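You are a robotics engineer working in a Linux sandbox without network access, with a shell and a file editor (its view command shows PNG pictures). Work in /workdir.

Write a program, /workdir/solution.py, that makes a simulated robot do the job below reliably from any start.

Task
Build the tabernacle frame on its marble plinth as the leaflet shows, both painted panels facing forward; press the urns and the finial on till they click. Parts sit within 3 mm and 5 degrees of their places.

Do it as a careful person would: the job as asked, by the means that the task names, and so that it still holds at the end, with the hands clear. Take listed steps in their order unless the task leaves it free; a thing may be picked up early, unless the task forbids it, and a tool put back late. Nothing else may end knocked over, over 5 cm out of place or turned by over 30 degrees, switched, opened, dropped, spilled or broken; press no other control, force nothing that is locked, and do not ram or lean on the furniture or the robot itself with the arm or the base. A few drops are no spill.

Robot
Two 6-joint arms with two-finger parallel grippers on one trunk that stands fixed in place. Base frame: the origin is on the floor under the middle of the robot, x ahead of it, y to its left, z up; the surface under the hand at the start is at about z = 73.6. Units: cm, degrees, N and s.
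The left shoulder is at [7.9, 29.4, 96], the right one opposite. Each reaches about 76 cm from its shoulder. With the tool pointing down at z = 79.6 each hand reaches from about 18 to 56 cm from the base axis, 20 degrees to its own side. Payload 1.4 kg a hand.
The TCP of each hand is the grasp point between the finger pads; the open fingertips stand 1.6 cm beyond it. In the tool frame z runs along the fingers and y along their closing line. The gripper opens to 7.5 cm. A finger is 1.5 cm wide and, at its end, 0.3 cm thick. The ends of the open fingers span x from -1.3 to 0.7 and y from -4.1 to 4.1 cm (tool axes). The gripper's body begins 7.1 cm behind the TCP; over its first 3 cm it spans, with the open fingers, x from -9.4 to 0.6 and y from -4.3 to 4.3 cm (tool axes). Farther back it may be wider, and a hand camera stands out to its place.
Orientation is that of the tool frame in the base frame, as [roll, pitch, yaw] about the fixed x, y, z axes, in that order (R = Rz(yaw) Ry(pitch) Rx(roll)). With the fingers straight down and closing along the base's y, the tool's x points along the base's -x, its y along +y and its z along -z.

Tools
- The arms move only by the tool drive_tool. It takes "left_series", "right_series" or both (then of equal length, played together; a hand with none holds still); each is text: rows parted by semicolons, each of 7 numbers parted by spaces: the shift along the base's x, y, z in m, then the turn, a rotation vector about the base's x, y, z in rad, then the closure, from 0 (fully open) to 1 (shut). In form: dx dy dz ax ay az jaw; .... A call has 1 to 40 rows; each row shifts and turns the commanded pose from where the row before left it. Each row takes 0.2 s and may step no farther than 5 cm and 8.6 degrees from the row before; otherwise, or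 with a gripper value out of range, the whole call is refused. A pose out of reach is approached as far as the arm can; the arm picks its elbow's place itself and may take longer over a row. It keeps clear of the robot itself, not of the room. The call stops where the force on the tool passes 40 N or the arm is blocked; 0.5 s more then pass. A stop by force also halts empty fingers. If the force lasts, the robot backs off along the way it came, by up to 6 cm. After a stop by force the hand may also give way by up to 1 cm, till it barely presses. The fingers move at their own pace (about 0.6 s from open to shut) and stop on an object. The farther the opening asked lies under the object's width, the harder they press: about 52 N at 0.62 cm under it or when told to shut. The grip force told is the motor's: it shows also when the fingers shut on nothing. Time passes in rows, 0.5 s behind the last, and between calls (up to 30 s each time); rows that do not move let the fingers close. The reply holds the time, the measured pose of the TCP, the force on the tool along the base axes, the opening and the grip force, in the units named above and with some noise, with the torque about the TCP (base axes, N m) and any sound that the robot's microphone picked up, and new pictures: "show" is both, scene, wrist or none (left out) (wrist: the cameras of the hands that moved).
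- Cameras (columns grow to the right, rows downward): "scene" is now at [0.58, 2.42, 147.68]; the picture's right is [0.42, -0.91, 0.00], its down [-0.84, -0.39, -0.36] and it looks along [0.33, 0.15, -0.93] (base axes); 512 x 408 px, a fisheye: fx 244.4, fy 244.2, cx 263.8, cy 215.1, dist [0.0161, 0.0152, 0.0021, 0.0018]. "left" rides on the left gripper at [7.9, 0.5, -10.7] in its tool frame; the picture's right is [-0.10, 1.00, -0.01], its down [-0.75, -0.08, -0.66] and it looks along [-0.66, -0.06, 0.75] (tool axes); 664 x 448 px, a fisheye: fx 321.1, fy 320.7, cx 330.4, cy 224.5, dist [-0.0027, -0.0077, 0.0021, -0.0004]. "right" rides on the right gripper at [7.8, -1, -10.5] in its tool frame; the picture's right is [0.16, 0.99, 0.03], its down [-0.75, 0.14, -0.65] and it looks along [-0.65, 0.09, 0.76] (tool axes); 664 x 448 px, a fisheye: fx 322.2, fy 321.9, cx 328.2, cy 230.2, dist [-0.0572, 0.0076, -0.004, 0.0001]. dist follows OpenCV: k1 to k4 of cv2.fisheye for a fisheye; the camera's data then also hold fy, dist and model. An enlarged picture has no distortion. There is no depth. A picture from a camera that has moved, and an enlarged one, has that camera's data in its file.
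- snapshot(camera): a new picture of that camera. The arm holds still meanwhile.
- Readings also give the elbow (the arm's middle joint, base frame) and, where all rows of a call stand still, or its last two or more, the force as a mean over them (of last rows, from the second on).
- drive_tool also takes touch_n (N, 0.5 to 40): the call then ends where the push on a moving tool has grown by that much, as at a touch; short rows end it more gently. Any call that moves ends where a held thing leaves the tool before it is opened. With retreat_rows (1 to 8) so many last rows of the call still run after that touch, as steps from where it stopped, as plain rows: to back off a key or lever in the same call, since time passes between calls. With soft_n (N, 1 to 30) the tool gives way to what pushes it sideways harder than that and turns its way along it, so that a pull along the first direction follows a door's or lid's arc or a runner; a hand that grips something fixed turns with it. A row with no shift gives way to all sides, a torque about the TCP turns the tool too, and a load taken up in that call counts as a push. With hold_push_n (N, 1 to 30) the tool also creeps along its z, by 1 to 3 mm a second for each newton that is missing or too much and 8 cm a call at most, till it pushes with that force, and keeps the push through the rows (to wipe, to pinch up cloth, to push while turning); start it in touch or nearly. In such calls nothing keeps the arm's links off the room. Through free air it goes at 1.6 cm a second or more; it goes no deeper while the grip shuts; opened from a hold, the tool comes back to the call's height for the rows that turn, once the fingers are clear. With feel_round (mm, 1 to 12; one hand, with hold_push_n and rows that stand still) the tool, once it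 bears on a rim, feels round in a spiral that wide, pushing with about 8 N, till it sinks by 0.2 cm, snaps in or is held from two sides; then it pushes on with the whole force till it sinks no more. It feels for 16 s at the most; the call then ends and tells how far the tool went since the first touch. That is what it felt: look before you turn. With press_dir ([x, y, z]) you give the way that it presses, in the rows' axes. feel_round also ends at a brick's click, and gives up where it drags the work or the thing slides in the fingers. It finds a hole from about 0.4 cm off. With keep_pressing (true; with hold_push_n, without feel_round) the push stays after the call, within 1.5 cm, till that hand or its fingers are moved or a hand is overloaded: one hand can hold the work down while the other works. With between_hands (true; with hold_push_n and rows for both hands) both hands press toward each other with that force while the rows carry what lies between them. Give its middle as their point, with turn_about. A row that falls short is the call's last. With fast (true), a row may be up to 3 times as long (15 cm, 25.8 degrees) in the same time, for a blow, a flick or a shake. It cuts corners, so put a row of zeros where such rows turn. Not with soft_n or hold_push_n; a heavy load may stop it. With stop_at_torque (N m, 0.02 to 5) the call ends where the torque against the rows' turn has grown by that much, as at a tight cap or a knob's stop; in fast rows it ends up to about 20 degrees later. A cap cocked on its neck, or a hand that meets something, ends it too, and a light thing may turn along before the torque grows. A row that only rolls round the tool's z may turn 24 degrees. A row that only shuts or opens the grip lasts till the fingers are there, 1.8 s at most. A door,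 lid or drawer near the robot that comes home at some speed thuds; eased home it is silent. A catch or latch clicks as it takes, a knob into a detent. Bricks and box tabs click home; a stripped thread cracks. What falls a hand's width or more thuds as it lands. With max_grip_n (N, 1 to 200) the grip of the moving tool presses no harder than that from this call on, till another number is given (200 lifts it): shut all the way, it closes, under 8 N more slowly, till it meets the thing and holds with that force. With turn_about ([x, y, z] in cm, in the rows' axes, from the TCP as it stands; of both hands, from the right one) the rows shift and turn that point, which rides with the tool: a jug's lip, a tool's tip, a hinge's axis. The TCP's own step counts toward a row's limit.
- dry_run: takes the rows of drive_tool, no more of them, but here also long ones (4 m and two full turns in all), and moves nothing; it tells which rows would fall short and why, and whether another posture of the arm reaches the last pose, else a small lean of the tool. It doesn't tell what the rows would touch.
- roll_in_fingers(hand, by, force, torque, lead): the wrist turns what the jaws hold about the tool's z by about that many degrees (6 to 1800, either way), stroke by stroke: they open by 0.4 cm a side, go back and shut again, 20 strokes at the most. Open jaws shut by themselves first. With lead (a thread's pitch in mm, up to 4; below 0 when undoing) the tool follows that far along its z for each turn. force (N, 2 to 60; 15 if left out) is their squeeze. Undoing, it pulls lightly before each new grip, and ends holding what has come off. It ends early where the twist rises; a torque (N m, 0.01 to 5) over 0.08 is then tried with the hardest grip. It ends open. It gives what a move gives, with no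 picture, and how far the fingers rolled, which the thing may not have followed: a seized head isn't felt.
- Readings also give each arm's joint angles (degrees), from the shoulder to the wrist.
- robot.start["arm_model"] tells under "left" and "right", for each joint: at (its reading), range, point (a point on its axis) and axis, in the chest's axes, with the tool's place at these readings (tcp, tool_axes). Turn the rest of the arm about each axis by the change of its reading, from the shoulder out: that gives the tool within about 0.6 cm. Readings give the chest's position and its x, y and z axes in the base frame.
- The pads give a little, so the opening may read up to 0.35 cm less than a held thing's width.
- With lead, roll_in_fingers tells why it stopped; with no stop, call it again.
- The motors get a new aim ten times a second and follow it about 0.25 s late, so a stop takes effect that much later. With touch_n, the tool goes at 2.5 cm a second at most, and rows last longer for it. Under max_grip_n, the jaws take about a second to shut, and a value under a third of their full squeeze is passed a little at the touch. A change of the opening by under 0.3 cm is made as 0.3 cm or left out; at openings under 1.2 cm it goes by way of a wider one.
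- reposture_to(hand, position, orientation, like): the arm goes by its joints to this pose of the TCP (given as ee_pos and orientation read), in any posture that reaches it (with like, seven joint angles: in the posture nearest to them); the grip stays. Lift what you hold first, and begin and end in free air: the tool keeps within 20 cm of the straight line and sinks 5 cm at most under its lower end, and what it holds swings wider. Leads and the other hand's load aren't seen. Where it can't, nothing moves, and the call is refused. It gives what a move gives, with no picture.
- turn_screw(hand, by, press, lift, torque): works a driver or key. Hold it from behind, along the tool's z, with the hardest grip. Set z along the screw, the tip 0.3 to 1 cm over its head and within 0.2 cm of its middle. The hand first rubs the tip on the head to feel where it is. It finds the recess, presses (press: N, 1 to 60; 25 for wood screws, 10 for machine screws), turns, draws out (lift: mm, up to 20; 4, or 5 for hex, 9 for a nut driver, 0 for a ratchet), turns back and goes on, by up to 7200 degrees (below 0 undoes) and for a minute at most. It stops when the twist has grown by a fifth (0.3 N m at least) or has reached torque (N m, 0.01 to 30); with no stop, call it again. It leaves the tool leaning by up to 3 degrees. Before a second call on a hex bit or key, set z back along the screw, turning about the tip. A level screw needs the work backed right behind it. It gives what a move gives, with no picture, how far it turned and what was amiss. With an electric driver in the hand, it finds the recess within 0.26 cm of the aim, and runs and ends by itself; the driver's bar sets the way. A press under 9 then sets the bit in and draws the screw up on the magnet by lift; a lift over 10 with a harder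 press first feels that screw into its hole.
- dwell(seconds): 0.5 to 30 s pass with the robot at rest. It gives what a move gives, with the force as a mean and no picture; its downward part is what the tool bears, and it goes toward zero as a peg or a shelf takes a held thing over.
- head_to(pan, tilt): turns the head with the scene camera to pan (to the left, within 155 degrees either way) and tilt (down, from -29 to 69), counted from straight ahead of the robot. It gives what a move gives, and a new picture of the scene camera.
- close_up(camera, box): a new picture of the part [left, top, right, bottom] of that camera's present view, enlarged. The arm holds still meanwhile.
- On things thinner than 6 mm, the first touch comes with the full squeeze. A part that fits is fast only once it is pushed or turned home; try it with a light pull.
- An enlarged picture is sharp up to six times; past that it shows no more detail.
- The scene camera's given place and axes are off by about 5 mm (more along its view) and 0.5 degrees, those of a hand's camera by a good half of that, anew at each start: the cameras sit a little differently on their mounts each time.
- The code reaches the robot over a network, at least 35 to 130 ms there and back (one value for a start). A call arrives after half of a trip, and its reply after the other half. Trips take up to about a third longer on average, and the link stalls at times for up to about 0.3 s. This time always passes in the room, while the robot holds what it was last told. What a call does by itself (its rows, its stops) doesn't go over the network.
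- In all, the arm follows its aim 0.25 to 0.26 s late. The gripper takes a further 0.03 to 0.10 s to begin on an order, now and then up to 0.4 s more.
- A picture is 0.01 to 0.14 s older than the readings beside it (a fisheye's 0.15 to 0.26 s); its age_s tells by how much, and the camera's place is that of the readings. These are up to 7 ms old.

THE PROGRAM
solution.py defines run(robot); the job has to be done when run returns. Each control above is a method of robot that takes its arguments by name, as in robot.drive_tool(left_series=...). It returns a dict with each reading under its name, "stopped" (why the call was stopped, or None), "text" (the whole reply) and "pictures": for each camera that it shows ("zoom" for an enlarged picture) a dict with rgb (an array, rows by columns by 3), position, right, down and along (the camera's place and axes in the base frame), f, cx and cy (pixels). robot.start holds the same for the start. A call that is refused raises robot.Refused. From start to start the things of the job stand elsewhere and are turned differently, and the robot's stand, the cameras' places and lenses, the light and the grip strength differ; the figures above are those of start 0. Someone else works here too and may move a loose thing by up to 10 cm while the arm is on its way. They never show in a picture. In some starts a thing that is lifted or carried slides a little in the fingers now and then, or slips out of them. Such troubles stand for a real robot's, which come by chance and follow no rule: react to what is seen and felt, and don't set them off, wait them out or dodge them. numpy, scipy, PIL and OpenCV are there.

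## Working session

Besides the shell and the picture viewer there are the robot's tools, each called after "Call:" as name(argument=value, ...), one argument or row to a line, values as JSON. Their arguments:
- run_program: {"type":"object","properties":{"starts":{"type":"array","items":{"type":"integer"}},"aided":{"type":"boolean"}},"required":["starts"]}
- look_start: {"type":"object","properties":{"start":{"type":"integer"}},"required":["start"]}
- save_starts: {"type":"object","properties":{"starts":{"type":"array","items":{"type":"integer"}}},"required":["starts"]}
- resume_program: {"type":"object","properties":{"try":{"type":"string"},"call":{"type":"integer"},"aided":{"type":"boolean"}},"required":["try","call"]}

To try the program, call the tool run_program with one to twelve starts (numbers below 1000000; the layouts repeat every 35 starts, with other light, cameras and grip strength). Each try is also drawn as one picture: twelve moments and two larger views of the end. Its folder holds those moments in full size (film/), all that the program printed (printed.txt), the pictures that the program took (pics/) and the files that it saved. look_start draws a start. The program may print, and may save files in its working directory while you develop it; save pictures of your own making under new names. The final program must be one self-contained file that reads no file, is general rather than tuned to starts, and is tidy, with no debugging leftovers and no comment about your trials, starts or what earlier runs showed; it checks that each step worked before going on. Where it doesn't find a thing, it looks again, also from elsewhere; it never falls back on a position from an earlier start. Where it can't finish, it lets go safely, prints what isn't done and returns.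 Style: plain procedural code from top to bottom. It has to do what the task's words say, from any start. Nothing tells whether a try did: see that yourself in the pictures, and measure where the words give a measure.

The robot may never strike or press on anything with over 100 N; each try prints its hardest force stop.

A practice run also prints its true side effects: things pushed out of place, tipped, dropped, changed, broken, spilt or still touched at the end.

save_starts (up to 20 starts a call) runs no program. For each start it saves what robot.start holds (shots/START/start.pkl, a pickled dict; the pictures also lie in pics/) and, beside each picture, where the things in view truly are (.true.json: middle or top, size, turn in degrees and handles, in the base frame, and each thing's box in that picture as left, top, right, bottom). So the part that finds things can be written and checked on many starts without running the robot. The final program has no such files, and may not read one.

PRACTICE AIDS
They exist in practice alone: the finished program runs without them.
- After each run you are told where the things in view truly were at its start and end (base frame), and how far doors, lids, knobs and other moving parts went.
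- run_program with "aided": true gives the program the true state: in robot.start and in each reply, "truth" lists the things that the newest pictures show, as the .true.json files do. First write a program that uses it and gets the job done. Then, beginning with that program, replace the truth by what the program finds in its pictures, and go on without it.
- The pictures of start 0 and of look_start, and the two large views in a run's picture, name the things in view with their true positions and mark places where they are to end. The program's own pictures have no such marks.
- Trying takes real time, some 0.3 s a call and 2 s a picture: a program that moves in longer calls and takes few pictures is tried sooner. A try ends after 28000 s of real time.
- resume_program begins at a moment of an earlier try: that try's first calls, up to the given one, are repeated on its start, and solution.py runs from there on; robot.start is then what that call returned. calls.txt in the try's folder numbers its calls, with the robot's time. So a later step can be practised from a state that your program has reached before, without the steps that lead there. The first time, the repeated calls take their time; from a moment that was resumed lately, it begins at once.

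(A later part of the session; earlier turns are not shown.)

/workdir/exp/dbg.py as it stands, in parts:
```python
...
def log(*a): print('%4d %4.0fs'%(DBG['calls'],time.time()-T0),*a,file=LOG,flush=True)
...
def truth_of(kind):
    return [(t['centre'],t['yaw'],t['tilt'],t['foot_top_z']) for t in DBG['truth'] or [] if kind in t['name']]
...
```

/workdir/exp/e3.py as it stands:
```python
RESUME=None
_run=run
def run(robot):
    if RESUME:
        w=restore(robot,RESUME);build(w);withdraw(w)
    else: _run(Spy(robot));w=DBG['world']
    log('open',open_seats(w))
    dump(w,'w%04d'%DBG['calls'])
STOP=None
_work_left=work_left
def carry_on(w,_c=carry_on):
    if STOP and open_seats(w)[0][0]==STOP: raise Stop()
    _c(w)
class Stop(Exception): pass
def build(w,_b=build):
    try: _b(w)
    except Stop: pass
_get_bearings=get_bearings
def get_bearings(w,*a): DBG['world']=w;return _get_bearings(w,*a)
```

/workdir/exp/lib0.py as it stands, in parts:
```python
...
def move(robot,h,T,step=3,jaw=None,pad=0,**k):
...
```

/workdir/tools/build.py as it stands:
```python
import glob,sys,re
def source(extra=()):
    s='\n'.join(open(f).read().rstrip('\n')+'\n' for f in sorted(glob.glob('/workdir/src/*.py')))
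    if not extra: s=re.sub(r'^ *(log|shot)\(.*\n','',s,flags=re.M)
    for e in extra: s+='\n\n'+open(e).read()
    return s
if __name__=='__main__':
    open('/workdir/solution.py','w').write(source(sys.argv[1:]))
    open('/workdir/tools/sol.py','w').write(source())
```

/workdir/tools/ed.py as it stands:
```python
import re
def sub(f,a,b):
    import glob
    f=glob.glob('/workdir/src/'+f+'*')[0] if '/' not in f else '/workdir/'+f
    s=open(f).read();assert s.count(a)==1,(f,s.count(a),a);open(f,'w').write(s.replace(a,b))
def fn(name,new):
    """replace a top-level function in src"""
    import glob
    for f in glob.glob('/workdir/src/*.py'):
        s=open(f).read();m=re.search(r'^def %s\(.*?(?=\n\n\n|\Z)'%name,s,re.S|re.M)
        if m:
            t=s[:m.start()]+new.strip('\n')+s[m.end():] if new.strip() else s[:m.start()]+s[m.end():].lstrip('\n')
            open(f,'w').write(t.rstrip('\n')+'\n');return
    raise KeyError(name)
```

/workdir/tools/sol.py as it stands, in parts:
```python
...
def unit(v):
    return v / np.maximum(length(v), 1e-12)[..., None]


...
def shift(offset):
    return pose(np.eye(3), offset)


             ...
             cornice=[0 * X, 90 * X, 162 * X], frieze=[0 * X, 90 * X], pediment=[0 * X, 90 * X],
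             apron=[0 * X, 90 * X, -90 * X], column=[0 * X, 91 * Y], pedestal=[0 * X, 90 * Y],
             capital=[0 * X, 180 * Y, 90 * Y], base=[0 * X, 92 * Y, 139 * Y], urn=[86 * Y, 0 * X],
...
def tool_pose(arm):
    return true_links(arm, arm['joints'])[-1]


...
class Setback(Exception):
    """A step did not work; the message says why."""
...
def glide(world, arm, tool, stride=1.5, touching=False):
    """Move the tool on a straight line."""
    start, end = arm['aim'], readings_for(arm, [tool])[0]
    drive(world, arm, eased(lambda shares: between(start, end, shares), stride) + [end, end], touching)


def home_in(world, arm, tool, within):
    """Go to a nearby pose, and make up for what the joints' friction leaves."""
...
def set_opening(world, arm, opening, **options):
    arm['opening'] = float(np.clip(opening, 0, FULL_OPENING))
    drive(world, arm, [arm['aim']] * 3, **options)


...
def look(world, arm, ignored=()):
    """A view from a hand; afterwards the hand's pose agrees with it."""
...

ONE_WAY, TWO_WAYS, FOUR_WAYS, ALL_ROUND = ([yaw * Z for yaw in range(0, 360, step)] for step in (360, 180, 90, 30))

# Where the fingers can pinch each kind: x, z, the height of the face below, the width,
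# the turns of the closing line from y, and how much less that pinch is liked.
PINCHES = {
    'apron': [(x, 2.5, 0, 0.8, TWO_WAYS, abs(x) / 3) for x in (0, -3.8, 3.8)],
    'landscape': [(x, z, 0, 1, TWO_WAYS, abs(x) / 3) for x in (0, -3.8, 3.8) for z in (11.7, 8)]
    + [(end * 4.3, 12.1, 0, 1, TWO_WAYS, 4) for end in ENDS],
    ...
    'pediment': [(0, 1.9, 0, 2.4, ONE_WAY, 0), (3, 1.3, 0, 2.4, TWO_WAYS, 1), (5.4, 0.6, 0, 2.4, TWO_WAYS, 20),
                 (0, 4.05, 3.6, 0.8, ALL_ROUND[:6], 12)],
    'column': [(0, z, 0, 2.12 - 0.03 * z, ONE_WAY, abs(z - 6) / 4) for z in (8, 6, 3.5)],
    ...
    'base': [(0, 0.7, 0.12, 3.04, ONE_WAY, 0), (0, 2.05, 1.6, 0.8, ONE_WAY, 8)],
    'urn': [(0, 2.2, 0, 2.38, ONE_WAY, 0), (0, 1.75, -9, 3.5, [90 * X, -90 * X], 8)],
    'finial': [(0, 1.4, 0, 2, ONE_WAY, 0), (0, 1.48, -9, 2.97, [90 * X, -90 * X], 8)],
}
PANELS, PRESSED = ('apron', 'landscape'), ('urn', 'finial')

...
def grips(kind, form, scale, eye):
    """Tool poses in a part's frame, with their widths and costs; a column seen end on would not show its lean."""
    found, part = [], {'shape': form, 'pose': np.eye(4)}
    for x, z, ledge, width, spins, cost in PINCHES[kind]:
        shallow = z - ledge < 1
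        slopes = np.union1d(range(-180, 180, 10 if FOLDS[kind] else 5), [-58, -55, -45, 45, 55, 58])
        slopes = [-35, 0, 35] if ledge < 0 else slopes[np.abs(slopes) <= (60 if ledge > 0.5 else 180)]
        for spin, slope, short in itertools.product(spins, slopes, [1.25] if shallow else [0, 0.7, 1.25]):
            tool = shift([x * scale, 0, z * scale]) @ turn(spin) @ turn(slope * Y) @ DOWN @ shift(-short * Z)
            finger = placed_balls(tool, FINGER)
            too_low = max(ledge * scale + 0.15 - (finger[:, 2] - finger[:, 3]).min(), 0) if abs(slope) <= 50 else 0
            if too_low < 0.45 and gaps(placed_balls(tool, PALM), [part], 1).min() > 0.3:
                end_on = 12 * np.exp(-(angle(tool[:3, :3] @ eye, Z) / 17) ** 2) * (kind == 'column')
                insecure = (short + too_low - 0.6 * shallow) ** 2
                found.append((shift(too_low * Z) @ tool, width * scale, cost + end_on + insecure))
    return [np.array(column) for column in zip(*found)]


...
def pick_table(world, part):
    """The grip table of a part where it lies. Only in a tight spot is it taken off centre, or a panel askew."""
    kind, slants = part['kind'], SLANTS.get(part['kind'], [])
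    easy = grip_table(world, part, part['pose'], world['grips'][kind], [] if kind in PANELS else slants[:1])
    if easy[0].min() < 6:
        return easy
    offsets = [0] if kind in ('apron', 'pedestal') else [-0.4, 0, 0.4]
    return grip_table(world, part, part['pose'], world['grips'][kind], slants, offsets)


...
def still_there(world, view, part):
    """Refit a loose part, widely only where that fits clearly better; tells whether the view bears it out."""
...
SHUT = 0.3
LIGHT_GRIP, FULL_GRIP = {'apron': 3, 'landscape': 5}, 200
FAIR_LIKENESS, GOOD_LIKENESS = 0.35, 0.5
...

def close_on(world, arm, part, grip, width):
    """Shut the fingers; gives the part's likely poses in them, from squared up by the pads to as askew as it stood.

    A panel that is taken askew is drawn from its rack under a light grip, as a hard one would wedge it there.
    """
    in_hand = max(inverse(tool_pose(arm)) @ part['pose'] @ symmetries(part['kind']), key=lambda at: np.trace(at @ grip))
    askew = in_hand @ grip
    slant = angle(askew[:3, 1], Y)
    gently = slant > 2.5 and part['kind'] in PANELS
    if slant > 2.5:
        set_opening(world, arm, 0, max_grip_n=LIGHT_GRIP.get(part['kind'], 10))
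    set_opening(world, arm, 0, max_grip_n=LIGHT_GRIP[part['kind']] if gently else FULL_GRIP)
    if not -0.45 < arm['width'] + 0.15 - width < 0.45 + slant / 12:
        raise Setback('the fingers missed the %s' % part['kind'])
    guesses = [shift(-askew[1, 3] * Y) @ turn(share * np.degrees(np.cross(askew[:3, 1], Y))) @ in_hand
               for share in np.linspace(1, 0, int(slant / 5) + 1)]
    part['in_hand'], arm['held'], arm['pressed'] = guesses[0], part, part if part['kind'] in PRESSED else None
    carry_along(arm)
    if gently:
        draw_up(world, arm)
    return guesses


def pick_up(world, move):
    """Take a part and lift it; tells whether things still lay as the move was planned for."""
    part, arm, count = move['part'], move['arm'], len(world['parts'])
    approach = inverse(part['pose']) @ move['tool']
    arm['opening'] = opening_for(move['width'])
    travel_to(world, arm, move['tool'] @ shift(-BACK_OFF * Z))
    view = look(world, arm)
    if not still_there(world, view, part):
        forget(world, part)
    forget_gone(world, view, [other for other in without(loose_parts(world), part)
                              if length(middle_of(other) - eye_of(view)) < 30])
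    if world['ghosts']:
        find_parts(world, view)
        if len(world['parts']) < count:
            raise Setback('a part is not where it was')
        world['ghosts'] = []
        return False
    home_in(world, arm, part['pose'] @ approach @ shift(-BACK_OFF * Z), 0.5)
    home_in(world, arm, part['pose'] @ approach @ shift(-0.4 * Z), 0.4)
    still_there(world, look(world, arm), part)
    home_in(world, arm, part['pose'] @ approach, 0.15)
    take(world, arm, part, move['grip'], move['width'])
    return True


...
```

```bash
cd /workdir; cat src/82_stock.py; sed -n '/^def find_parts/,$p' src/50_find.py
```

```text
# ---------------------------------------------------------------- keeping track of the parts

CLOSE_FIT = (0.3, 0.2, 0.15, 0.1, 0.06, 0.04)
ROUGH_LEVEL = 74.5


def frame_parts(world):
    return [part for part in world['parts'] if 'seat' in part]


def the_plinth(world):
    """The plinth, with its front taken to be the long side that is nearer to the robot."""
    for plinth in loose_parts(world, 'plinth'):
        plinth['seat'] = ('plinth', 0, 0, 0)
        if plinth['pose'][:3, 1] @ world['rearward'] < 0:
            plinth['pose'] = plinth['pose'] @ turn(180 * Z)
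        world['rearward'] = plinth['pose'][:3, 1]
    return next(part for part in world['parts'] if part['kind'] == 'plinth')


def seat_pose(world, seat):
    return the_plinth(world)['pose'] @ shift(world['scale'] * (seat[1] * X + seat[2] * Z))


def see_frame(world, view, things, spreads=CLOSE_FIT[2:]):
    """Refit what is built so far as one; tells whether the view bears it out."""
    frame = frame_parts(world)
    free = freedom(frame, middle_of(the_plinth(world)), [spreads[0], spreads[0], 0.001], [0.01, 0.01, 4 * spreads[0]])
    fit([view], frame, things, [free], spreads)
    matched, shown = agreement([view], frame, things)
    return matched > 0.5 or shown < 100


def still_there(world, view, part):
    """Refit a loose part, widely only where that fits clearly better; tells whether the view bears it out."""
    before, tried = part['pose'], []
    for doubt, handicap in ((0.2, 0), (1, 0.1)):
        part['pose'] = before
        fit([view], [part], blockers(world), [resting_freedom(world, part, doubt)], CLOSE_FIT)
        matched, shown = agreement([view], [part], blockers(world))
        tried.append((matched - handicap, shown, part['pose']))
    matched, shown, part['pose'] = best(tried)
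    if likeness(world, [view], part, without(blockers(world), part)) > 0.4 or (matched > 0.75 and shown > 15):
        return True
    part['pose'] = before
    return False


def forget(world, part):
    world['parts'], world['ghosts'] = without(world['parts'], part), world['ghosts'] + [part]


def forget_gone(world, view, parts):
    """Forget those of the parts that a view shows not to be there, but keep clear of their places for a while."""
    for part in sorted(parts, key=lambda part: length(middle_of(part) - eye_of(view))):
        matched, shown = agreement([view], [part], blockers(world))
        if shown > 25 and matched < 0.55 and not still_there(world, view, part):
            forget(world, part)


def follow_mat(world, view):
    """Should the mat have slid, move all that is on it along."""
    mat, things = world['mat'], blockers(world)
    trial = dict(mat)
    fit([view], [trial], without(things, mat), [freedom([trial], mat['pose'][:3, 3], [3, 3, 0.001], [0.001, 0.001, 4])],
        np.geomspace(2.5, 0.05, 14))
    if agreement([view], [trial], without(things, mat))[0] > agreement([view], [mat], without(things, mat))[0] + 0.1:
        move_along(world['parts'] + [mat, world['racks'], world['easel']], trial['pose'] @ inverse(mat['pose']))


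def take_stock(world):
    """With the arms out of the way, forget the parts that are not where they were, and find them anew."""
    for arm in world['arms']:
        park(world, arm)
    view = survey(world, world['mat']['pose'][2, 3])
    follow_mat(world, view)
    frame = sorted(frame_parts(world), key=lambda part: part['seat'][2])
    if frame and not see_frame(world, view, blockers(world), CLOSE_FIT):
        for reach, yaws in ((12, range(-90, 90, 4)), (2, range(-4, 5))):
            slide_into_line(view, frame, without(blockers(world), *frame), reach, yaws)
        see_frame(world, view, blockers(world), CLOSE_FIT)
    forget_gone(world, view, world['parts'])
    world['parts'], world['ghosts'] = loose_parts(world) if 'plinth' in missing_kinds(world) else world['parts'], []
    find_parts(world, view)
    search(world, view)


def search(world, view):
    """Look with the hands for missing parts, first where the scene camera cannot see."""
    spots = moved(world['mat']['pose'], world['scale'] * np.mgrid[-52:53:2, -26:17:2, 1:2].reshape(3, -1).T)
    spots = spots[gaps(table(spots, 0), world['parts'] + world['fixtures'], 2) > 1]
    wanted = np.ones(len(spots))
    wanted[visible(view, spots, blockers(world))] = 0.02
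    for _ in range(6):
        if not missing_kinds(world):
            break
        together = cdist(spots, spots) < 7
        group = np.flatnonzero(together[(together @ wanted).argmax()])
        group = group[wanted[group] > wanted[group].max() / 2]

        def slant(joints, eyes):
            return angle(eyes - spots[group].mean(0), Z) / 20 + world['chance'].uniform(0, 1, len(eyes))

        options = [(*viewpoint(world, arm, spots[group], (24, 32), slant, 3), arm) for arm in world['arms']]
        _, joints, arm = min(options, key=lambda option: option[0])
        wanted[group] *= 0.5
        if joints is not None:
            park(world, other_arm(world, arm))
            travel(world, arm, joints)
            view = look(world, arm)
            find_parts(world, view)
            wanted[visible(view, spots, blockers(world))] *= 0.3


def painted_side(world, view, panel):
    """Above 0 where a view bears out which side of a panel is painted, below 0 where it shows the reverse."""
    paint_maps(world, view)
    votes = 0
    for sense in (1, -1):
        trial = dict(panel, pose=panel['pose'] @ turn(90 * (1 - sense) * Z))
        points, paints = seen_skin(view, trial, blockers(world))
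        yellowness = sample(view['tones'], project(view, points[paints != GOLD]))[:, 2] - view['camera']['grey'][1]
        votes += sense * np.clip((0.12 - yellowness) / 0.2, -1, 1).sum()
    return votes


def check_face(world, panel):
    """Look at a panel's face to be sure which side is painted."""
    spot = moved(panel['pose'], 0.85 * panel['shape']['size'][2] * Z)
    points = spot + np.outer((-3, 0, 3), panel['pose'][:3, 0])

    def slant(joints, eyes):
        return world['chance'].uniform(0, 1, len(eyes)) + 8 * (1 - np.abs(unit(eyes - spot) @ panel['pose'][:3, 1]))

    options = [(*viewpoint(world, arm, points, (22, 30), slant, 3, [panel]), arm) for arm in world['arms']]
    _, joints, arm = min(options, key=lambda option: option[0])
    if joints is not None:
        park(world, other_arm(world, arm))
        travel(world, arm, joints)
        view = look(world, arm)
        votes = painted_side(world, view, panel)
        panel['pose'] = panel['pose'] @ turn(180 * (votes < 0) * Z)
        panel['faced'] = abs(votes) > 15 and still_there(world, view, panel)
    if not panel.get('faced'):
        raise Setback('the painted side of the %s is not clear' % panel['kind'])


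def get_bearings(world, pan):
    """With the arms raised, find the mat and the parts, and learn the arms' errors."""
    robot = world['robot']
    picture = robot.head_to(pan=pan, tilt=62)['pictures']['scene']
    world['parts'], world['scene'] = [], {'pose': camera_pose(picture), 'grey': np.zeros(2, np.float32)}
    world['overview'] = make_view(picture, world['scene'])
    view = survey(world, ROUGH_LEVEL)
    if not find_mat(world, view, ROUGH_LEVEL):
        raise Setback('the mat is not in sight')
    find_parts(world, view)
    for arm in world['arms']:
        arm['sightings'] = []
        locate_hand(world, arm, robot.start['pictures'][arm['name']])
        try:
            learn_arm(world, arm)
        finally:
            park(world, arm)
    learn_scale(world)
    eye = world['arms'][0]['mount'][:3, 3]
    world['grips'] = {kind: grips(kind, world['shapes'][kind], world['scale'], eye) for kind in PINCHES}
def find_parts(world, view):
    """Add to the world what the view shows of the missing parts, the surest and likeliest first."""
    any_rest = False
    while missing_kinds(world):
        count, (patches, votes) = len(world['parts']), blobs(world, view)
        matches = [best_match(world, [view], missing_kinds(world), blockers(world), patch, votes, any_rest)
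                   for patch in patches]
        matches = sorted((m for m in matches if m['score'] > GOOD_MATCH), key=lambda match: -match['score'])
        for match in matches:
            apart = gaps(table(middle_of(match), 0), world['parts'], 1)[0] > 0
            if apart and match['score'] > matches[0]['score'] - 0.2 and match['kind'] in missing_kinds(world):
                world['parts'].append(match)
        if len(world['parts']) == count:
            if any_rest:
                return
            any_rest = True
```

```bash
cd /workdir; cp -r src src_bak053; cd tools; cat > e.py <<'E'
from ed import *
sub('80',"""    'apron': [(x, 2.5, 0, 0.8, TWO_WAYS, abs(x) / 3) for x in (0, -3.8, 3.8)],
""","""    'apron': [(x, 2.5, 0, 0.8, TWO_WAYS, abs(x) / 3) for x in (0, -3.8, 3.8)] + [(0, 1.78, -9, 3.55, ENDWAYS, 8)],
""")
sub('80',"""                 (0, 4.05, 3.6, 0.8, ALL_ROUND[:6], 12)],""","""                 (0, 4.05, 3.6, 0.8, ALL_ROUND[:6], 12), (0, 2.25, -9, 4.5, ENDWAYS, 12)],""")
sub('80',"(0, 1.75, -9, 3.5, [90 * X, -90 * X], 8)","(0, 1.75, -9, 3.5, ENDWAYS, 8)")
sub('80',"(0, 1.48, -9, 2.97, [90 * X, -90 * X], 8)","(0, 1.48, -9, 2.97, ENDWAYS, 8)")
sub('80',"""for step in (360, 180, 90, 30))
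""","""for step in (360, 180, 90, 30))
ENDWAYS = [90 * X, -90 * X]
""")
sub('80',"""PANELS, PRESSED = ('apron', 'landscape'), ('urn', 'finial')""","""PANELS, PRESSED, SHORT_PEGGED = ('apron', 'landscape'), ('urn', 'finial'), ('base', 'cornice', 'pediment')""")
sub('80',"""    if easy[0].min() < 6:
""","""    if easy[0].min() < 6 or (kind in PANELS and part['pose'][2, 2] < 0.7):
""")
sub('85',"""{'apron': 3, 'landscape': 5}, 200""","""{'apron': 3, 'landscape': 5, 'base': 5, 'pediment': 5}, 200""")
sub('85',"""    if slant > 2.5:
        set_opening""","""    if slant > 2.5 or by_short_peg(part, width):
        set_opening""")
sub('85',"""def close_on(""","""def by_short_peg(part, width):
    \"\"\"Whether a grip needs the fingertips down on the face round a peg, and a gentle first touch.\"\"\"
    return part['kind'] in SHORT_PEGGED and width < 1


def close_on(""")
sub('85',"""    still_there(world, look(world, arm), part)
    home_in(world, arm, part['pose'] @ approach, 0.15)""","""    still_there(world, look(world, arm), part)
    if by_short_peg(part, move['width']):
        set_opening(world, arm, move['width'] + 1.1)
        approach = shift(-0.3 * Z) @ approach
    home_in(world, arm, part['pose'] @ approach, 0.15)""")
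sub('25',"""apron=[0 * X, 90 * X, -90 * X], column""","""apron=[0 * X, 90 * X, -90 * X, 90 * Y], column""")
E
python e.py; export OMP_NUM_THREADS=1 OPENBLAS_NUM_THREADS=1; (timeout 560 python cover.py 14 pediment > /tmp/a.txt 2>&1 & sleep 3; timeout 560 python cover.py 14 apron > /tmp/b.txt 2>&1; wait); cat /tmp/a.txt /tmp/b.txt
```

```text
pediment [90.  0.  0.] 2:44@62 2:44@50 2:48@62 X@64 2:44@58 1:23@43 X@43 2:43@49 2:43@61 2:42@49 2:47@62 2:43@57 2:46@60 2:42@45 36s
apron [90.  0.  0.] X@49 X@41 X@51 X@58 X@46 X@56 X@43 X@56 X@53 X@44 X@59 X@51 X@42 X@37 21s
apron [-90.  -0.  -0.] X@49 X@41 X@51 X@58 X@46 X@56 X@43 X@56 X@53 X@44 X@59 X@51 X@42 X@37 20s
apron [ 0. 90.  0.] 1:16@54 1:13@47 2:27@58 2:18@60 2:18@49 2:26@57 2:19@47 1:12@52 2:23@59 3:26@53 2:23@57 2:20@56 2:20@56 1:11@42 30s
```

```bash
cd /workdir/tools; cat > e.py <<'E'
from ed import *
sub('80',"""        for spin, slope, short in itertools.product(spins, slopes, [1.25] if shallow else [0, 0.7, 1.25]):
""","""        shorts = [1.5, 1.75] if ledge < 0 and kind in PANELS else [1.25] if shallow else [0, 0.7, 1.25]
        for spin, slope, short in itertools.product(spins, slopes, shorts):
""")
E
python e.py; export OMP_NUM_THREADS=1 OPENBLAS_NUM_THREADS=1; timeout 560 python cover.py 14 apron
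cat > ../exp/e6.py <<'E'
# practise recovery: the dev build itself opens the fingers early in the carry, once for some kinds
DROPS={}
_pick2=pick_up
def pick_up(w,mv):
    ok=_pick2(w,mv);k=mv['part']['kind'];arm=mv['arm']
    if not DROPS:
        rng=np.random.default_rng(int(abs(w['mat']['pose'][0,3])*1000));DROPS['rng']=rng
        for x in ['apron','column','base','pediment','capital','pedestal','urn']: DROPS[x]=1
    if ok and DROPS.get(k):
        DROPS[k]=0;rng=DROPS['rng']
        T=tool_pose(arm);way=rng.uniform(0,1.5)*Z+rng.uniform(0,3)*unit((arm['foot']-T[:3,3])*[1,1,0])*(k!='apron' or rng.uniform()<.5)
        try: glide(w,arm,shift(way)@T)
        except Setback: pass
        set_opening(w,arm,arm['width']+1);set_opening(w,arm,0)
        log('DROP',k,way,truth_of(k))
        raise Setback('practice drop of the '+k)
    return ok
E
cd ..; python tools/build.py exp/dbg.py exp/e3.py exp/e6.py
```

```text
apron [90.  0.  0.] X@49 X@41 X@51 X@58 3:41@46 X@56 3:40@43 X@56 2:37@53 3:42@44 X@59 3:43@51 2:33@42 X@37 36s
apron [-90.  -0.  -0.] X@49 X@41 X@51 X@58 3:41@46 X@56 3:40@43 X@56 3:40@53 4:46@44 X@59 3:43@51 2:36@42 X@37 41s
apron [ 0. 90.  0.] 1:16@54 1:13@47 2:27@58 2:18@60 2:18@49 2:26@57 2:19@47 1:12@52 2:23@59 3:26@53 2:23@57 2:20@56 2:20@56 1:11@42 30s
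```

```bash
cd /workdir; sed -i "s/for x in \['apron'.*\]: DROPS/for x in DROP_KINDS: DROPS/" exp/e6.py; echo "DROP_KINDS=['apron'];STOP='pedestal'" > exp/e7.py; python tools/build.py exp/dbg.py exp/e3.py exp/e6.py exp/e7.py
```

```text
(no output)
```

Call:
run_program(
  starts=[175,176,177,179,180,182,183],
  aided=true,
)

```text
start 175: the program ran to its end; ended at 657 s after 254 calls; force stops 0; side effects: none; picture: runs/055_start175/film.png
truly, at the start (base frame, cm): marble plinth middle [37.2, 19.0, 76.1], turned 17.0 degrees; blue pedestal middle [36.3, -14.7, 77.0], turned -38.0 degrees; column base middle [51.8, 9.6, 75.8], turned -116.0 degrees; red column middle [45.8, -11.0, 80.3], turned -20.0 degrees; column capital middle [49.5, -16.8, 75.3], turned -115.0 degrees; blue pedestal middle [43.3, 0.5, 77.0], turned 35.0 degrees; column base middle [28.8, -33.0, 75.8], turned 147.0 degrees; red column middle [45.3, -21.8, 80.3], turned -34.0 degrees; blue apron panel middle [55.4, 13.1, 76.3], turned 85.0 degrees; gilt sill middle [35.6, 45.9, 75.1], turned -86.0 degrees; landscape panel middle [53.0, -19.7, 81.0], turned 85.0 degrees; blue frieze middle [42.5, 41.0, 76.6], turned 83.0 degrees; gilt cornice middle [52.0, 41.6, 75.4], turned 81.0 degrees; gilt pediment middle [62.9, 46.2, 76.8], turned 127.0 degrees; gilt urn middle [34.7, 5.4, 75.7], turned 156.0 degrees; gilt urn middle [40.4, -19.9, 75.7], turned -52.0 degrees
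truly, at the end (base frame, cm): marble plinth middle [37.2, 19.0, 76.1], turned 17.0 degrees; blue pedestal middle [36.3, -14.7, 77.0], turned -38.0 degrees; column base middle [51.8, 9.6, 75.8], turned -116.0 degrees; red column middle [45.8, -11.0, 80.3], turned -20.0 degrees; column capital middle [49.5, -16.8, 75.3], turned -115.0 degrees; blue pedestal middle [43.3, 0.5, 77.0], turned 35.0 degrees; column base middle [28.8, -33.0, 75.8], turned 147.0 degrees; red column middle [45.3, -21.8, 80.3], turned -34.0 degrees; column capital middle [61.7, -15.8, 75.3], turned 75.0 degrees; blue apron panel middle [52.9, 13.5, 76.3], turned 97.0 degrees; gilt sill middle [35.6, 45.9, 75.1], turned -86.0 degrees; landscape panel middle [53.0, -19.7, 81.0], turned 85.0 degrees; blue frieze middle [42.5, 41.0, 76.6], turned 83.0 degrees; gilt cornice middle [52.0, 41.6, 75.4], turned 81.0 degrees; gilt pediment middle [62.9, 46.2, 76.8], turned 127.0 degrees; gilt urn middle [34.7, 5.4, 75.7], turned 156.0 degrees

start 176: the program ran to its end; ended at 268 s after 110 calls; force stops 0; side effects: none; picture: runs/055_start176/film.png
truly, at the start (base frame, cm): marble plinth middle [38.3, 19.8, 76.8], turned -75.0 degrees; blue pedestal middle [23.5, 10.6, 77.6], turned 59.0 degrees; column base middle [62.6, -2.7, 76.4], turned 4.0 degrees; red column middle [45.6, -9.1, 80.9], turned -72.0 degrees; column capital middle [53.7, -22.0, 76.0], turned 179.0 degrees; blue pedestal middle [39.4, -14.3, 77.6], turned 93.0 degrees; column base middle [32.9, -1.6, 76.4], turned -5.0 degrees; red column middle [48.6, -15.4, 80.9], turned -74.0 degrees; column capital middle [38.2, -23.8, 76.0], turned 138.0 degrees; blue apron panel middle [49.9, 20.1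, 76.9], turned 99.0 degrees; gilt sill middle [21.7, 50.0, 75.8], turned 86.0 degrees; landscape panel middle [53.0, -12.4, 81.6], turned -20.0 degrees; blue frieze middle [30.5, 46.7, 77.2], turned 105.0 degrees; gilt cornice middle [37.2, 49.5, 76.1], turned 97.0 degrees; gilt pediment middle [50.0, 52.3, 77.4], turned 69.0 degrees; gilt urn middle [25.6, 3.3, 76.4], turned -54.0 degrees
truly, at the end (base frame, cm): marble plinth middle [38.3, 19.8, 76.8], turned -75.0 degrees; blue pedestal middle [23.5, 10.6, 77.6], turned 59.0 degrees; column base middle [62.6, -2.7, 76.4], turned 4.0 degrees; red column middle [45.6, -9.1, 80.9], turned -72.0 degrees; column capital middle [53.7, -22.0, 76.0], turned 179.0 degrees; blue pedestal middle [39.4, -14.3, 77.6], turned 93.0 degrees; column base middle [32.9, -1.6, 76.4], turned -5.0 degrees; red column middle [48.6, -15.4, 80.9], turned -74.0 degrees; column capital middle [38.2, -23.8, 76.0], turned 138.0 degrees; blue apron panel middle [38.3, 19.8, 78.3], turned -76.0 degrees; gilt sill middle [21.7, 50.0, 75.8], turned 86.0 degrees; landscape panel middle [53.0, -12.4, 81.6], turned -20.0 degrees; blue frieze middle [30.5, 46.7, 77.2], turned 105.0 degrees; gilt cornice middle [37.2, 49.5, 76.1], turned 97.0 degrees; gilt pediment middle [50.0, 52.3, 77.4], turned 69.0 degrees; gilt urn middle [25.6, 3.3, 76.4], turned -54.0 degrees

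start 177: the program ran to its end; ended at 269 s after 119 calls; force stops 0; side effects: none; picture: runs/055_start177/film.png
truly, at the start (base frame, cm): marble plinth middle [36.8, 7.8, 75.9], turned -148.0 degrees; blue pedestal middle [41.1, -9.1, 76.8], turned 152.0 degrees; column base middle [38.2, 18.2, 75.6], turned 45.0 degrees; red column middle [45.0, -16.3, 79.9], turned -58.0 degrees; blue pedestal middle [54.4, -13.4, 76.8], turned -171.0 degrees; column base middle [42.9, -29.2, 75.6], turned 173.0 degrees; red column middle [45.1, -24.5, 79.9], turned -114.0 degrees; column capital middle [22.2, -8.6, 74.4], turned 77.0 degrees; blue apron panel middle [54.0, 6.0, 76.1], turned 91.0 degrees; gilt sill middle [29.7, 30.7, 75.0], turned 93.0 degrees; landscape panel middle [55.9, -21.5, 80.6], turned -135.0 degrees; blue frieze middle [40.6, 40.0, 76.4], turned -51.0 degrees; gilt cornice middle [51.5, 31.4, 75.3], turned -90.0 degrees; gilt pediment middle [60.1, 41.7, 76.5], turned -61.0 degrees; gilt urn middle [35.5, -17.0, 75.6], turned -149.0 degrees; gilt urn middle [38.0, -37.6, 75.6], turned -73.0 degrees
truly, at the end (base frame, cm): marble plinth middle [36.8, 7.8, 75.9], turned -148.0 degrees; blue pedestal middle [41.1, -9.1, 76.8], turned 152.0 degrees; column base middle [38.2, 18.2, 75.6], turned 45.0 degrees; red column middle [45.0, -16.3, 79.9], turned -58.0 degrees; blue pedestal middle [54.4, -13.4, 76.8], turned -171.0 degrees; column base middle [42.9, -29.2, 75.6], turned 173.0 degrees; red column middle [45.1, -24.5, 79.9], turned -114.0 degrees; column capital middle [22.2, -8.6, 74.4], turned 77.0 degrees; blue apron panel middle [36.8, 7.8, 77.4], turned -148.0 degrees; gilt sill middle [29.7, 30.7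, 75.0], turned 93.0 degrees; landscape panel middle [55.9, -21.5, 80.6], turned -135.0 degrees; blue frieze middle [40.6, 40.0, 76.4], turned -51.0 degrees; gilt cornice middle [51.5, 31.4, 75.3], turned -90.0 degrees; gilt pediment middle [60.1, 41.7, 76.5], turned -61.0 degrees; gilt urn middle [35.5, -17.0, 75.6], turned -149.0 degrees; gilt urn middle [38.0, -37.6, 75.6], turned -73.0 degrees

start 179: the program ran to its end; ended at 268 s after 114 calls; force stops 0; side effects: none; picture: runs/055_start179/film.png
truly, at the start (base frame, cm): marble plinth middle [40.2, 11.0, 77.2], turned 76.0 degrees; blue pedestal middle [25.0, 6.6, 78.1], turned 84.0 degrees; column base middle [29.5, 2.4, 76.9], turned 97.0 degrees; red column middle [42.6, -14.7, 81.2], turned 21.0 degrees; column capital middle [24.5, -2.8, 76.4], turned -154.0 degrees; blue pedestal middle [35.9, -30.4, 78.1], turned -110.0 degrees; column base middle [32.2, 14.9, 76.9], turned -23.0 degrees; red column middle [45.9, -20.0, 81.2], turned 58.0 degrees; column capital middle [50.6, -5.9, 76.4], turned -144.0 degrees; blue apron panel middle [51.7, 11.3, 77.4], turned 90.0 degrees; gilt sill middle [28.6, 44.1, 76.2], turned -101.0 degrees; landscape panel middle [52.5, -20.9, 81.9], turned 135.0 degrees; blue frieze middle [35.1, 37.6, 77.6], turned -102.0 degrees; gilt cornice middle [44.1, 37.0, 76.5], turned 85.0 degrees; gilt pediment middle [60.5, 43.3, 77.8], turned -62.0 degrees; gilt urn middle [56.9, -15.9, 76.8], turned 123.0 degrees
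truly, at the end (base frame, cm): marble plinth middle [40.2, 11.0, 77.2], turned 76.0 degrees; blue pedestal middle [25.0, 6.6, 78.1], turned 84.0 degrees; column base middle [29.5, 2.4, 76.9], turned 97.0 degrees; red column middle [42.6, -14.7, 81.2], turned 21.0 degrees; column capital middle [24.5, -2.8, 76.4], turned -154.0 degrees; blue pedestal middle [35.9, -30.4, 78.1], turned -110.0 degrees; column base middle [32.2, 14.9, 76.9], turned -23.0 degrees; red column middle [45.9, -20.0, 81.2], turned 58.0 degrees; column capital middle [50.6, -5.9, 76.4], turned -144.0 degrees; blue apron panel middle [40.2, 10.9, 78.7], turned -104.0 degrees; gilt sill middle [28.6, 44.1, 76.2], turned -101.0 degrees; landscape panel middle [52.5, -20.9, 81.9], turned 135.0 degrees; blue frieze middle [35.1, 37.6, 77.6], turned -102.0 degrees; gilt cornice middle [44.1, 37.0, 76.5], turned 85.0 degrees; gilt pediment middle [60.5, 43.3, 77.8], turned -62.0 degrees; gilt urn middle [56.9, -15.9, 76.8], turned 123.0 degrees

start 180: the program ran to its end; ended at 247 s after 104 calls; force stops 0; side effects: none; picture: runs/055_start180/film.png
truly, at the start (base frame, cm): marble plinth middle [39.4, 21.7, 76.5], turned 148.0 degrees; blue pedestal middle [49.5, 1.2, 77.4], turned 88.0 degrees; column base middle [35.8, 12.0, 76.1], turned -40.0 degrees; red column middle [46.3, -9.2, 80.6], turned -36.0 degrees; column capital middle [38.7, -18.8, 75.7], turned 116.0 degrees; blue pedestal middle [28.0, -2.8, 77.4], turned -123.0 degrees; column base middle [27.3, -14.0, 76.1], turned -163.0 degrees; red column middle [46.1, -16.6, 80.6], turned 44.0 degrees; column capital middle [43.6, 5.1, 75.7], turned 130.0 degrees; blue apron panel middle [53.3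, 16.0, 76.6], turned 91.0 degrees; gilt sill middle [26.8, 43.2, 75.5], turned 90.0 degrees; landscape panel middle [55.8, -15.0, 81.3], turned -17.0 degrees; blue frieze middle [37.8, 44.8, 76.9], turned 97.0 degrees; gilt cornice middle [45.1, 44.4, 75.8], turned 94.0 degrees; gilt pediment middle [56.2, 50.7, 77.1], turned 107.0 degrees; gilt urn middle [44.6, -21.6, 76.1], turned 16.0 degrees
truly, at the end (base frame, cm): marble plinth middle [39.4, 21.7, 76.5], turned 148.0 degrees; blue pedestal middle [49.5, 1.2, 77.4], turned 88.0 degrees; column base middle [35.8, 12.0, 76.1], turned -40.0 degrees; red column middle [46.3, -9.2, 80.6], turned -36.0 degrees; column capital middle [38.7, -18.8, 75.7], turned 116.0 degrees; blue pedestal middle [28.0, -2.8, 77.4], turned -123.0 degrees; column base middle [27.3, -14.0, 76.1], turned -163.0 degrees; red column middle [46.1, -16.6, 80.6], turned 44.0 degrees; column capital middle [43.6, 5.1, 75.7], turned 130.0 degrees; blue apron panel middle [39.4, 21.7, 78.0], turned -32.0 degrees; gilt sill middle [26.8, 43.2, 75.5], turned 90.0 degrees; landscape panel middle [55.8, -15.0, 81.3], turned -17.0 degrees; blue frieze middle [37.8, 44.8, 76.9], turned 97.0 degrees; gilt cornice middle [45.1, 44.4, 75.8], turned 94.0 degrees; gilt pediment middle [56.2, 50.7, 77.1], turned 107.0 degrees; gilt urn middle [44.6, -21.6, 76.1], turned 16.0 degrees

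start 182: the program ran to its end; ended at 287 s after 127 calls; force stops 0; side effects: none; picture: runs/055_start182/film.png
truly, at the start (base frame, cm): marble plinth middle [49.5, -0.4, 75.5], turned -106.0 degrees; blue pedestal middle [35.1, 6.0, 76.3], turned -18.0 degrees; column base middle [39.6, -22.6, 75.1], turned -11.0 degrees; red column middle [50.0, -27.9, 79.5], turned 120.0 degrees; column capital middle [31.3, -28.8, 74.7], turned 164.0 degrees; blue pedestal middle [51.7, -44.8, 76.3], turned -89.0 degrees; column base middle [48.2, -39.8, 75.1], turned -113.0 degrees; red column middle [48.9, -32.2, 79.5], turned 73.0 degrees; blue apron panel middle [57.2, -1.7, 75.6], turned 88.0 degrees; gilt sill middle [32.0, 18.3, 74.5], turned 80.0 degrees; landscape panel middle [57.8, -31.5, 80.2], turned -138.0 degrees; blue frieze middle [41.3, 25.9, 75.9], turned 72.0 degrees; gilt cornice middle [52.3, 24.3, 74.8], turned -77.0 degrees; gilt pediment middle [66.3, 25.8, 76.1], turned 167.0 degrees; gilt urn middle [32.7, -10.6, 75.1], turned -51.0 degrees; gilt urn middle [36.9, -34.6, 75.1], turned 141.0 degrees
truly, at the end (base frame, cm): marble plinth middle [49.5, -0.4, 75.5], turned -106.0 degrees; blue pedestal middle [35.1, 6.0, 76.3], turned -18.0 degrees; column base middle [39.6, -22.6, 75.1], turned -11.0 degrees; red column middle [50.0, -27.9, 79.5], turned 120.0 degrees; column capital middle [31.3, -28.8, 74.7], turned 164.0 degrees; blue pedestal middle [51.7, -44.8, 76.3], turned -89.0 degrees; column base middle [48.2, -39.8, 75.1], turned -113.0 degrees; red column middle [48.9, -32.2, 79.5], turned 73.0 degrees; column capital middle [60.9, -40.5, 74.7], turned 48.0 degrees; blue apron panel middle [49.5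, -0.4, 77.0], turned -106.0 degrees; gilt sill middle [32.0, 18.3, 74.5], turned 80.0 degrees; landscape panel middle [57.8, -31.5, 80.2], turned -138.0 degrees; blue frieze middle [41.3, 25.9, 75.9], turned 72.0 degrees; gilt cornice middle [52.3, 24.3, 74.8], turned -77.0 degrees; gilt pediment middle [66.3, 25.8, 76.1], turned 167.0 degrees; gilt urn middle [41.4, -14.0, 75.0], turned 55.0 degrees

start 183: the program ran to its end; ended at 211 s after 164 calls; force stops 0; side effects: none; picture: runs/055_start183/film.png
truly, at the start (base frame, cm): marble plinth middle [48.3, 5.5, 76.7], turned -79.0 degrees; blue pedestal middle [31.3, 13.7, 77.6], turned 3.0 degrees; column base middle [37.9, 10.0, 76.4], turned -68.0 degrees; red column middle [55.4, -22.3, 80.9], turned -104.0 degrees; column capital middle [51.0, -21.8, 75.9], turned 57.0 degrees; blue pedestal middle [45.7, -20.8, 77.6], turned -26.0 degrees; column base middle [34.4, -18.6, 76.4], turned -157.0 degrees; red column middle [54.4, -28.2, 80.9], turned 30.0 degrees; column capital middle [38.4, -44.8, 75.9], turned 130.0 degrees; blue apron panel middle [60.8, 4.9, 76.9], turned 95.0 degrees; gilt sill middle [51.7, 31.4, 75.8], turned 95.0 degrees; landscape panel middle [63.9, -26.0, 81.5], turned 151.0 degrees; blue frieze middle [43.9, 30.1, 77.2], turned 90.0 degrees; gilt cornice middle [37.7, 23.9, 76.0], turned 95.0 degrees; gilt pediment middle [65.5, 35.7, 77.4], turned 146.0 degrees; gilt urn middle [50.3, -44.2, 76.3], turned 134.0 degrees
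truly, at the end (base frame, cm): marble plinth middle [48.3, 5.5, 76.7], turned -79.0 degrees; blue pedestal middle [31.3, 13.7, 77.6], turned 3.0 degrees; column base middle [37.9, 10.0, 76.4], turned -68.0 degrees; red column middle [55.4, -22.3, 80.9], turned -104.0 degrees; column capital middle [51.0, -21.8, 75.9], turned 57.0 degrees; blue pedestal middle [45.7, -20.8, 77.6], turned -26.0 degrees; column base middle [34.4, -18.6, 76.4], turned -157.0 degrees; red column middle [54.4, -28.2, 80.9], turned 30.0 degrees; column capital middle [38.4, -44.8, 75.9], turned 130.0 degrees; blue apron panel middle [64.1, 3.8, 76.5], turned 95.0 degrees; gilt sill middle [51.7, 31.4, 75.8], turned 95.0 degrees; landscape panel middle [63.9, -26.0, 81.5], turned 151.0 degrees; blue frieze middle [43.9, 30.1, 77.2], turned 90.0 degrees; gilt cornice middle [37.7, 23.9, 76.0], turned 95.0 degrees; gilt pediment middle [65.5, 35.7, 77.4], turned 146.0 degrees; gilt urn middle [50.3, -44.2, 76.3], turned 134.0 degrees
```

```bash
cd /workdir; for s in 175 176 177 179 180 182 183; do echo "--- $s"; grep -E "DROP|>>| == | find " runs/055_start$s/log.txt | cut -c1-170 | awk '{k=$3$4$5$6$7$8; if(seen[k]++<2) print}' | head -14; done
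```

```text
--- 175
  12   42s   find 13 [('landscape', 0.9, 0), ('urn', 0.78, 86), ('base', 0.75, 0), ('finial', 0.71, 86), ('capital', 0.89, 0), ('base', 0.68, 0)] missing []
  41  136s == apron 9 left True w0.8 tilt 20 20
  55  159s DROP apron [-1.06  0.34  0.11] [([52.9, 13.5, 76.3], 97.0, 59, [74.4, 78.1])]
  55  159s >> Setback: practice drop of the apron
  70  179s   find ['apron'] [] missing ['apron']
  72  185s   find ['apron'] [] missing ['apron']
  84  219s   find ['apron'] [('apron', 0.63, 0)] missing []
  86  223s >> Setback: the painted side of the apron is not clear
 112  272s >> Setback: the apron is not in sight
 138  322s >> Setback: the apron is not in sight
 163  368s   find ['apron'] [('apron', 0.61, 0)] missing []
 166  375s >> Setback: the painted side of the apron is not clear
 203  442s   find ['apron'] [('apron', 0.5, 90)] missing []
 215  457s   find [] [] missing []
--- 176
  12   35s   find 13 [('base', 0.85, 0), ('pediment', 0.81, 0), ('pedestal', 0.78, 0), ('landscape', 0.94, 0), ('cornice', 0.9, 0), ('base', 0.73, 0)] missing []
  44  138s == apron 8 left True w0.8 tilt 10 10
  58  162s DROP apron [0.  0.  0.7] [([49.9, 20.1, 76.9], 99.0, 0, [75.2, 78.7])]
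  58  162s >> Setback: practice drop of the apron
  73  179s   find ['apron'] [('apron', 0.92, 0)] missing []
  76  187s == apron 10 left True w0.8 tilt 10 10
 110  258s >> Not done: the pedestal is not in place; the pedestal is not in place; the sill is not in place; the base is not in place; the base is not in place; the colu
--- 177
  12   41s   find 13 [('capital', 0.81, 0), ('plinth', 0.78, 0), ('urn', 0.77, 86), ('cornice', 0.92, 0), ('base', 0.66, 0), ('base', 0.65, 0)] missing ['capital', 'finia
  48  132s   find ['capital', 'finial'] [] missing ['capital', 'finial']
  50  138s   find ['capital', 'finial'] [('finial', 0.93, 86), ('capital', 0.83, 0)] missing []
  53  152s == apron 9 left True w0.7 tilt 20 20
  68  176s DROP apron [0.   0.   0.69] [([53.8, 6.1, 76.1], 92.0, 0, [74.4, 77.8])]
  68  176s >> Setback: practice drop of the apron
  83  193s   find ['apron'] [('apron', 0.91, 0)] missing []
  86  200s == apron 10 left True w0.7 tilt 30 30
 119  259s >> Not done: the pedestal is not in place; the pedestal is not in place; the sill is not in place; the base is not in place; the base is not in place; the colu
--- 179
  12   39s   find 13 [('capital', 0.82, 0), ('base', 0.79, 0), ('capital', 0.78, 0), ('base', 0.76, 0), ('column', 0.91, 0), ('landscape', 0.88, 0)] missing []
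  44  151s == apron 8 left True w0.8 tilt 10 10
  61  173s DROP apron [0.   0.   0.97] [([51.7, 11.3, 77.4], 90.0, 0, [75.7, 79.1])]
  61  173s >> Setback: practice drop of the apron
  76  191s   find ['apron'] [('apron', 0.93, 0)] missing []
  78  196s == apron 9 left True w0.8 tilt 10 10
 114  265s >> Not done: the pedestal is not in place; the pedestal is not in place; the sill is not in place; the base is not in place; the base is not in place; the colu
--- 180
  12   36s   find 13 [('urn', 0.84, 86), ('pedestal', 0.84, 0), ('capital', 0.84, 0), ('capital', 0.83, 0), ('base', 0.77, 0), ('base', 0.77, 0)] missing []
  42  145s == apron 8 left True w0.8 tilt 10 10
  58  169s DROP apron [-1.55  0.45  1.09] [([51.6, 16.2, 76.6], 90.0, 0, [74.9, 78.4])]
  58  169s >> Setback: practice drop of the apron
  73  185s   find ['apron'] [('apron', 0.88, 0)] missing []
  75  190s == apron 12 left True w0.8 tilt 10 10
 104  245s >> Not done: the pedestal is not in place; the pedestal is not in place; the sill is not in place; the base is not in place; the base is not in place; the colu
--- 182
  12   40s   find 13 [('pedestal', 0.82, 0), ('column', 0.9, 0), ('landscape', 0.76, 0), ('base', 0.62, 0), ('base', 0.62, 0), ('capital', 0.82, 0)] missing []
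  42  135s == apron 20 right False w0.8 tilt 50 50
  57  155s DROP apron [0.   0.   1.28] [([57.2, -1.7, 75.6], 88.0, 0, [73.9, 77.3])]
  57  155s >> Setback: practice drop of the apron
  72  174s   find ['apron'] [('apron', 0.92, 0)] missing []
  75  181s == apron 21 right False w0.8 tilt 30 30
  98  216s == apron 9 right True w0.8 tilt 20 20
 127  266s >> Not done: the pedestal is not in place; the pedestal is not in place; the sill is not in place; the base is not in place; the base is not in place; the colu
--- 183
  12   40s   find 13 [('base', 0.8, 0), ('urn', 0.79, 86), ('landscape', 0.93, 0), ('pedestal', 0.81, 0), ('pedestal', 0.74, 0), ('base', 0.7, 0)] missing []
  43  134s == apron 26 left False w0.8 tilt 50 50
  65  164s DROP apron [0.   0.   0.16] [([64.1, 3.8, 76.5], 95.0, 49, [75.1, 77.9])]
  65  164s >> Setback: practice drop of the apron
  80  180s   find ['apron'] [('apron', 0.77, 90)] missing []
  82  185s >> Setback: no hand can bring the apron to its seat
  92  196s   find [] [] missing []
  92  196s >> Setback: no hand can bring the apron to its seat
 101  204s   find [] [] missing []
 164  263s >> Not done: the apron is not in place; the pedestal is not in place; the pedestal is not in place; the sill is not in place; the base is not in place; the bas
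```

```bash
cd /workdir/tools; cat > e.py <<'E'
from ed import *
sub('80',""" + [(0, 1.78, -9, 3.55, ENDWAYS, 8)],""",""",""")
sub('80',""" or (kind in PANELS and part['pose'][2, 2] < 0.7):""",""":""")
sub('80',"""        shorts = [1.5, 1.75] if ledge < 0 and kind in PANELS else [1.25] if shallow else [0, 0.7, 1.25]
        for spin, slope, short in itertools.product(spins, slopes, shorts):
""","""        for spin, slope, short in itertools.product(spins, slopes, [1.25] if shallow else [0, 0.7, 1.25]):
""")
sub('25',"""apron=[0 * X, 90 * X, -90 * X, 90 * Y], column""","""apron=[0 * X, 90 * X, -90 * X], column""")
E
python e.py; cd ..; diff -r src_bak053 src; echo "DROP_KINDS=['column','base','pediment','capital','finial'];STOP=None" > exp/e7.py; python tools/build.py exp/dbg.py exp/e3.py exp/e6.py exp/e7.py
```

```text
diff -r src_bak053/80_plan.py src/80_plan.py
15a16
> ENDWAYS = [90 * X, -90 * X]
29c30
<                  (0, 4.05, 3.6, 0.8, ALL_ROUND[:6], 12)],
---
>                  (0, 4.05, 3.6, 0.8, ALL_ROUND[:6], 12), (0, 2.25, -9, 4.5, ENDWAYS, 12)],
35,36c36,37
<     'urn': [(0, 2.2, 0, 2.38, ONE_WAY, 0), (0, 1.75, -9, 3.5, [90 * X, -90 * X], 8)],
<     'finial': [(0, 1.4, 0, 2, ONE_WAY, 0), (0, 1.48, -9, 2.97, [90 * X, -90 * X], 8)],
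---
>     'urn': [(0, 2.2, 0, 2.38, ONE_WAY, 0), (0, 1.75, -9, 3.5, ENDWAYS, 8)],
>     'finial': [(0, 1.4, 0, 2, ONE_WAY, 0), (0, 1.48, -9, 2.97, ENDWAYS, 8)],
38c39
< PANELS, PRESSED = ('apron', 'landscape'), ('urn', 'finial')
---
> PANELS, PRESSED, SHORT_PEGGED = ('apron', 'landscape'), ('urn', 'finial'), ('base', 'cornice', 'pediment')
diff -r src_bak053/85_skill.py src/85_skill.py
5c5
< LIGHT_GRIP, FULL_GRIP = {'apron': 3, 'landscape': 5}, 200
---
> LIGHT_GRIP, FULL_GRIP = {'apron': 3, 'landscape': 5, 'base': 5, 'pediment': 5}, 200
70a71,75
> def by_short_peg(part, width):
>     """Whether a grip needs the fingertips down on the face round a peg, and a gentle first touch."""
>     return part['kind'] in SHORT_PEGGED and width < 1
> 
> 
80c85
<     if slant > 2.5:
---
>     if slant > 2.5 or by_short_peg(part, width):
113a119,121
>     if by_short_peg(part, move['width']):
>         set_opening(world, arm, move['width'] + 1.1)
>         approach = shift(-0.3 * Z) @ approach
```

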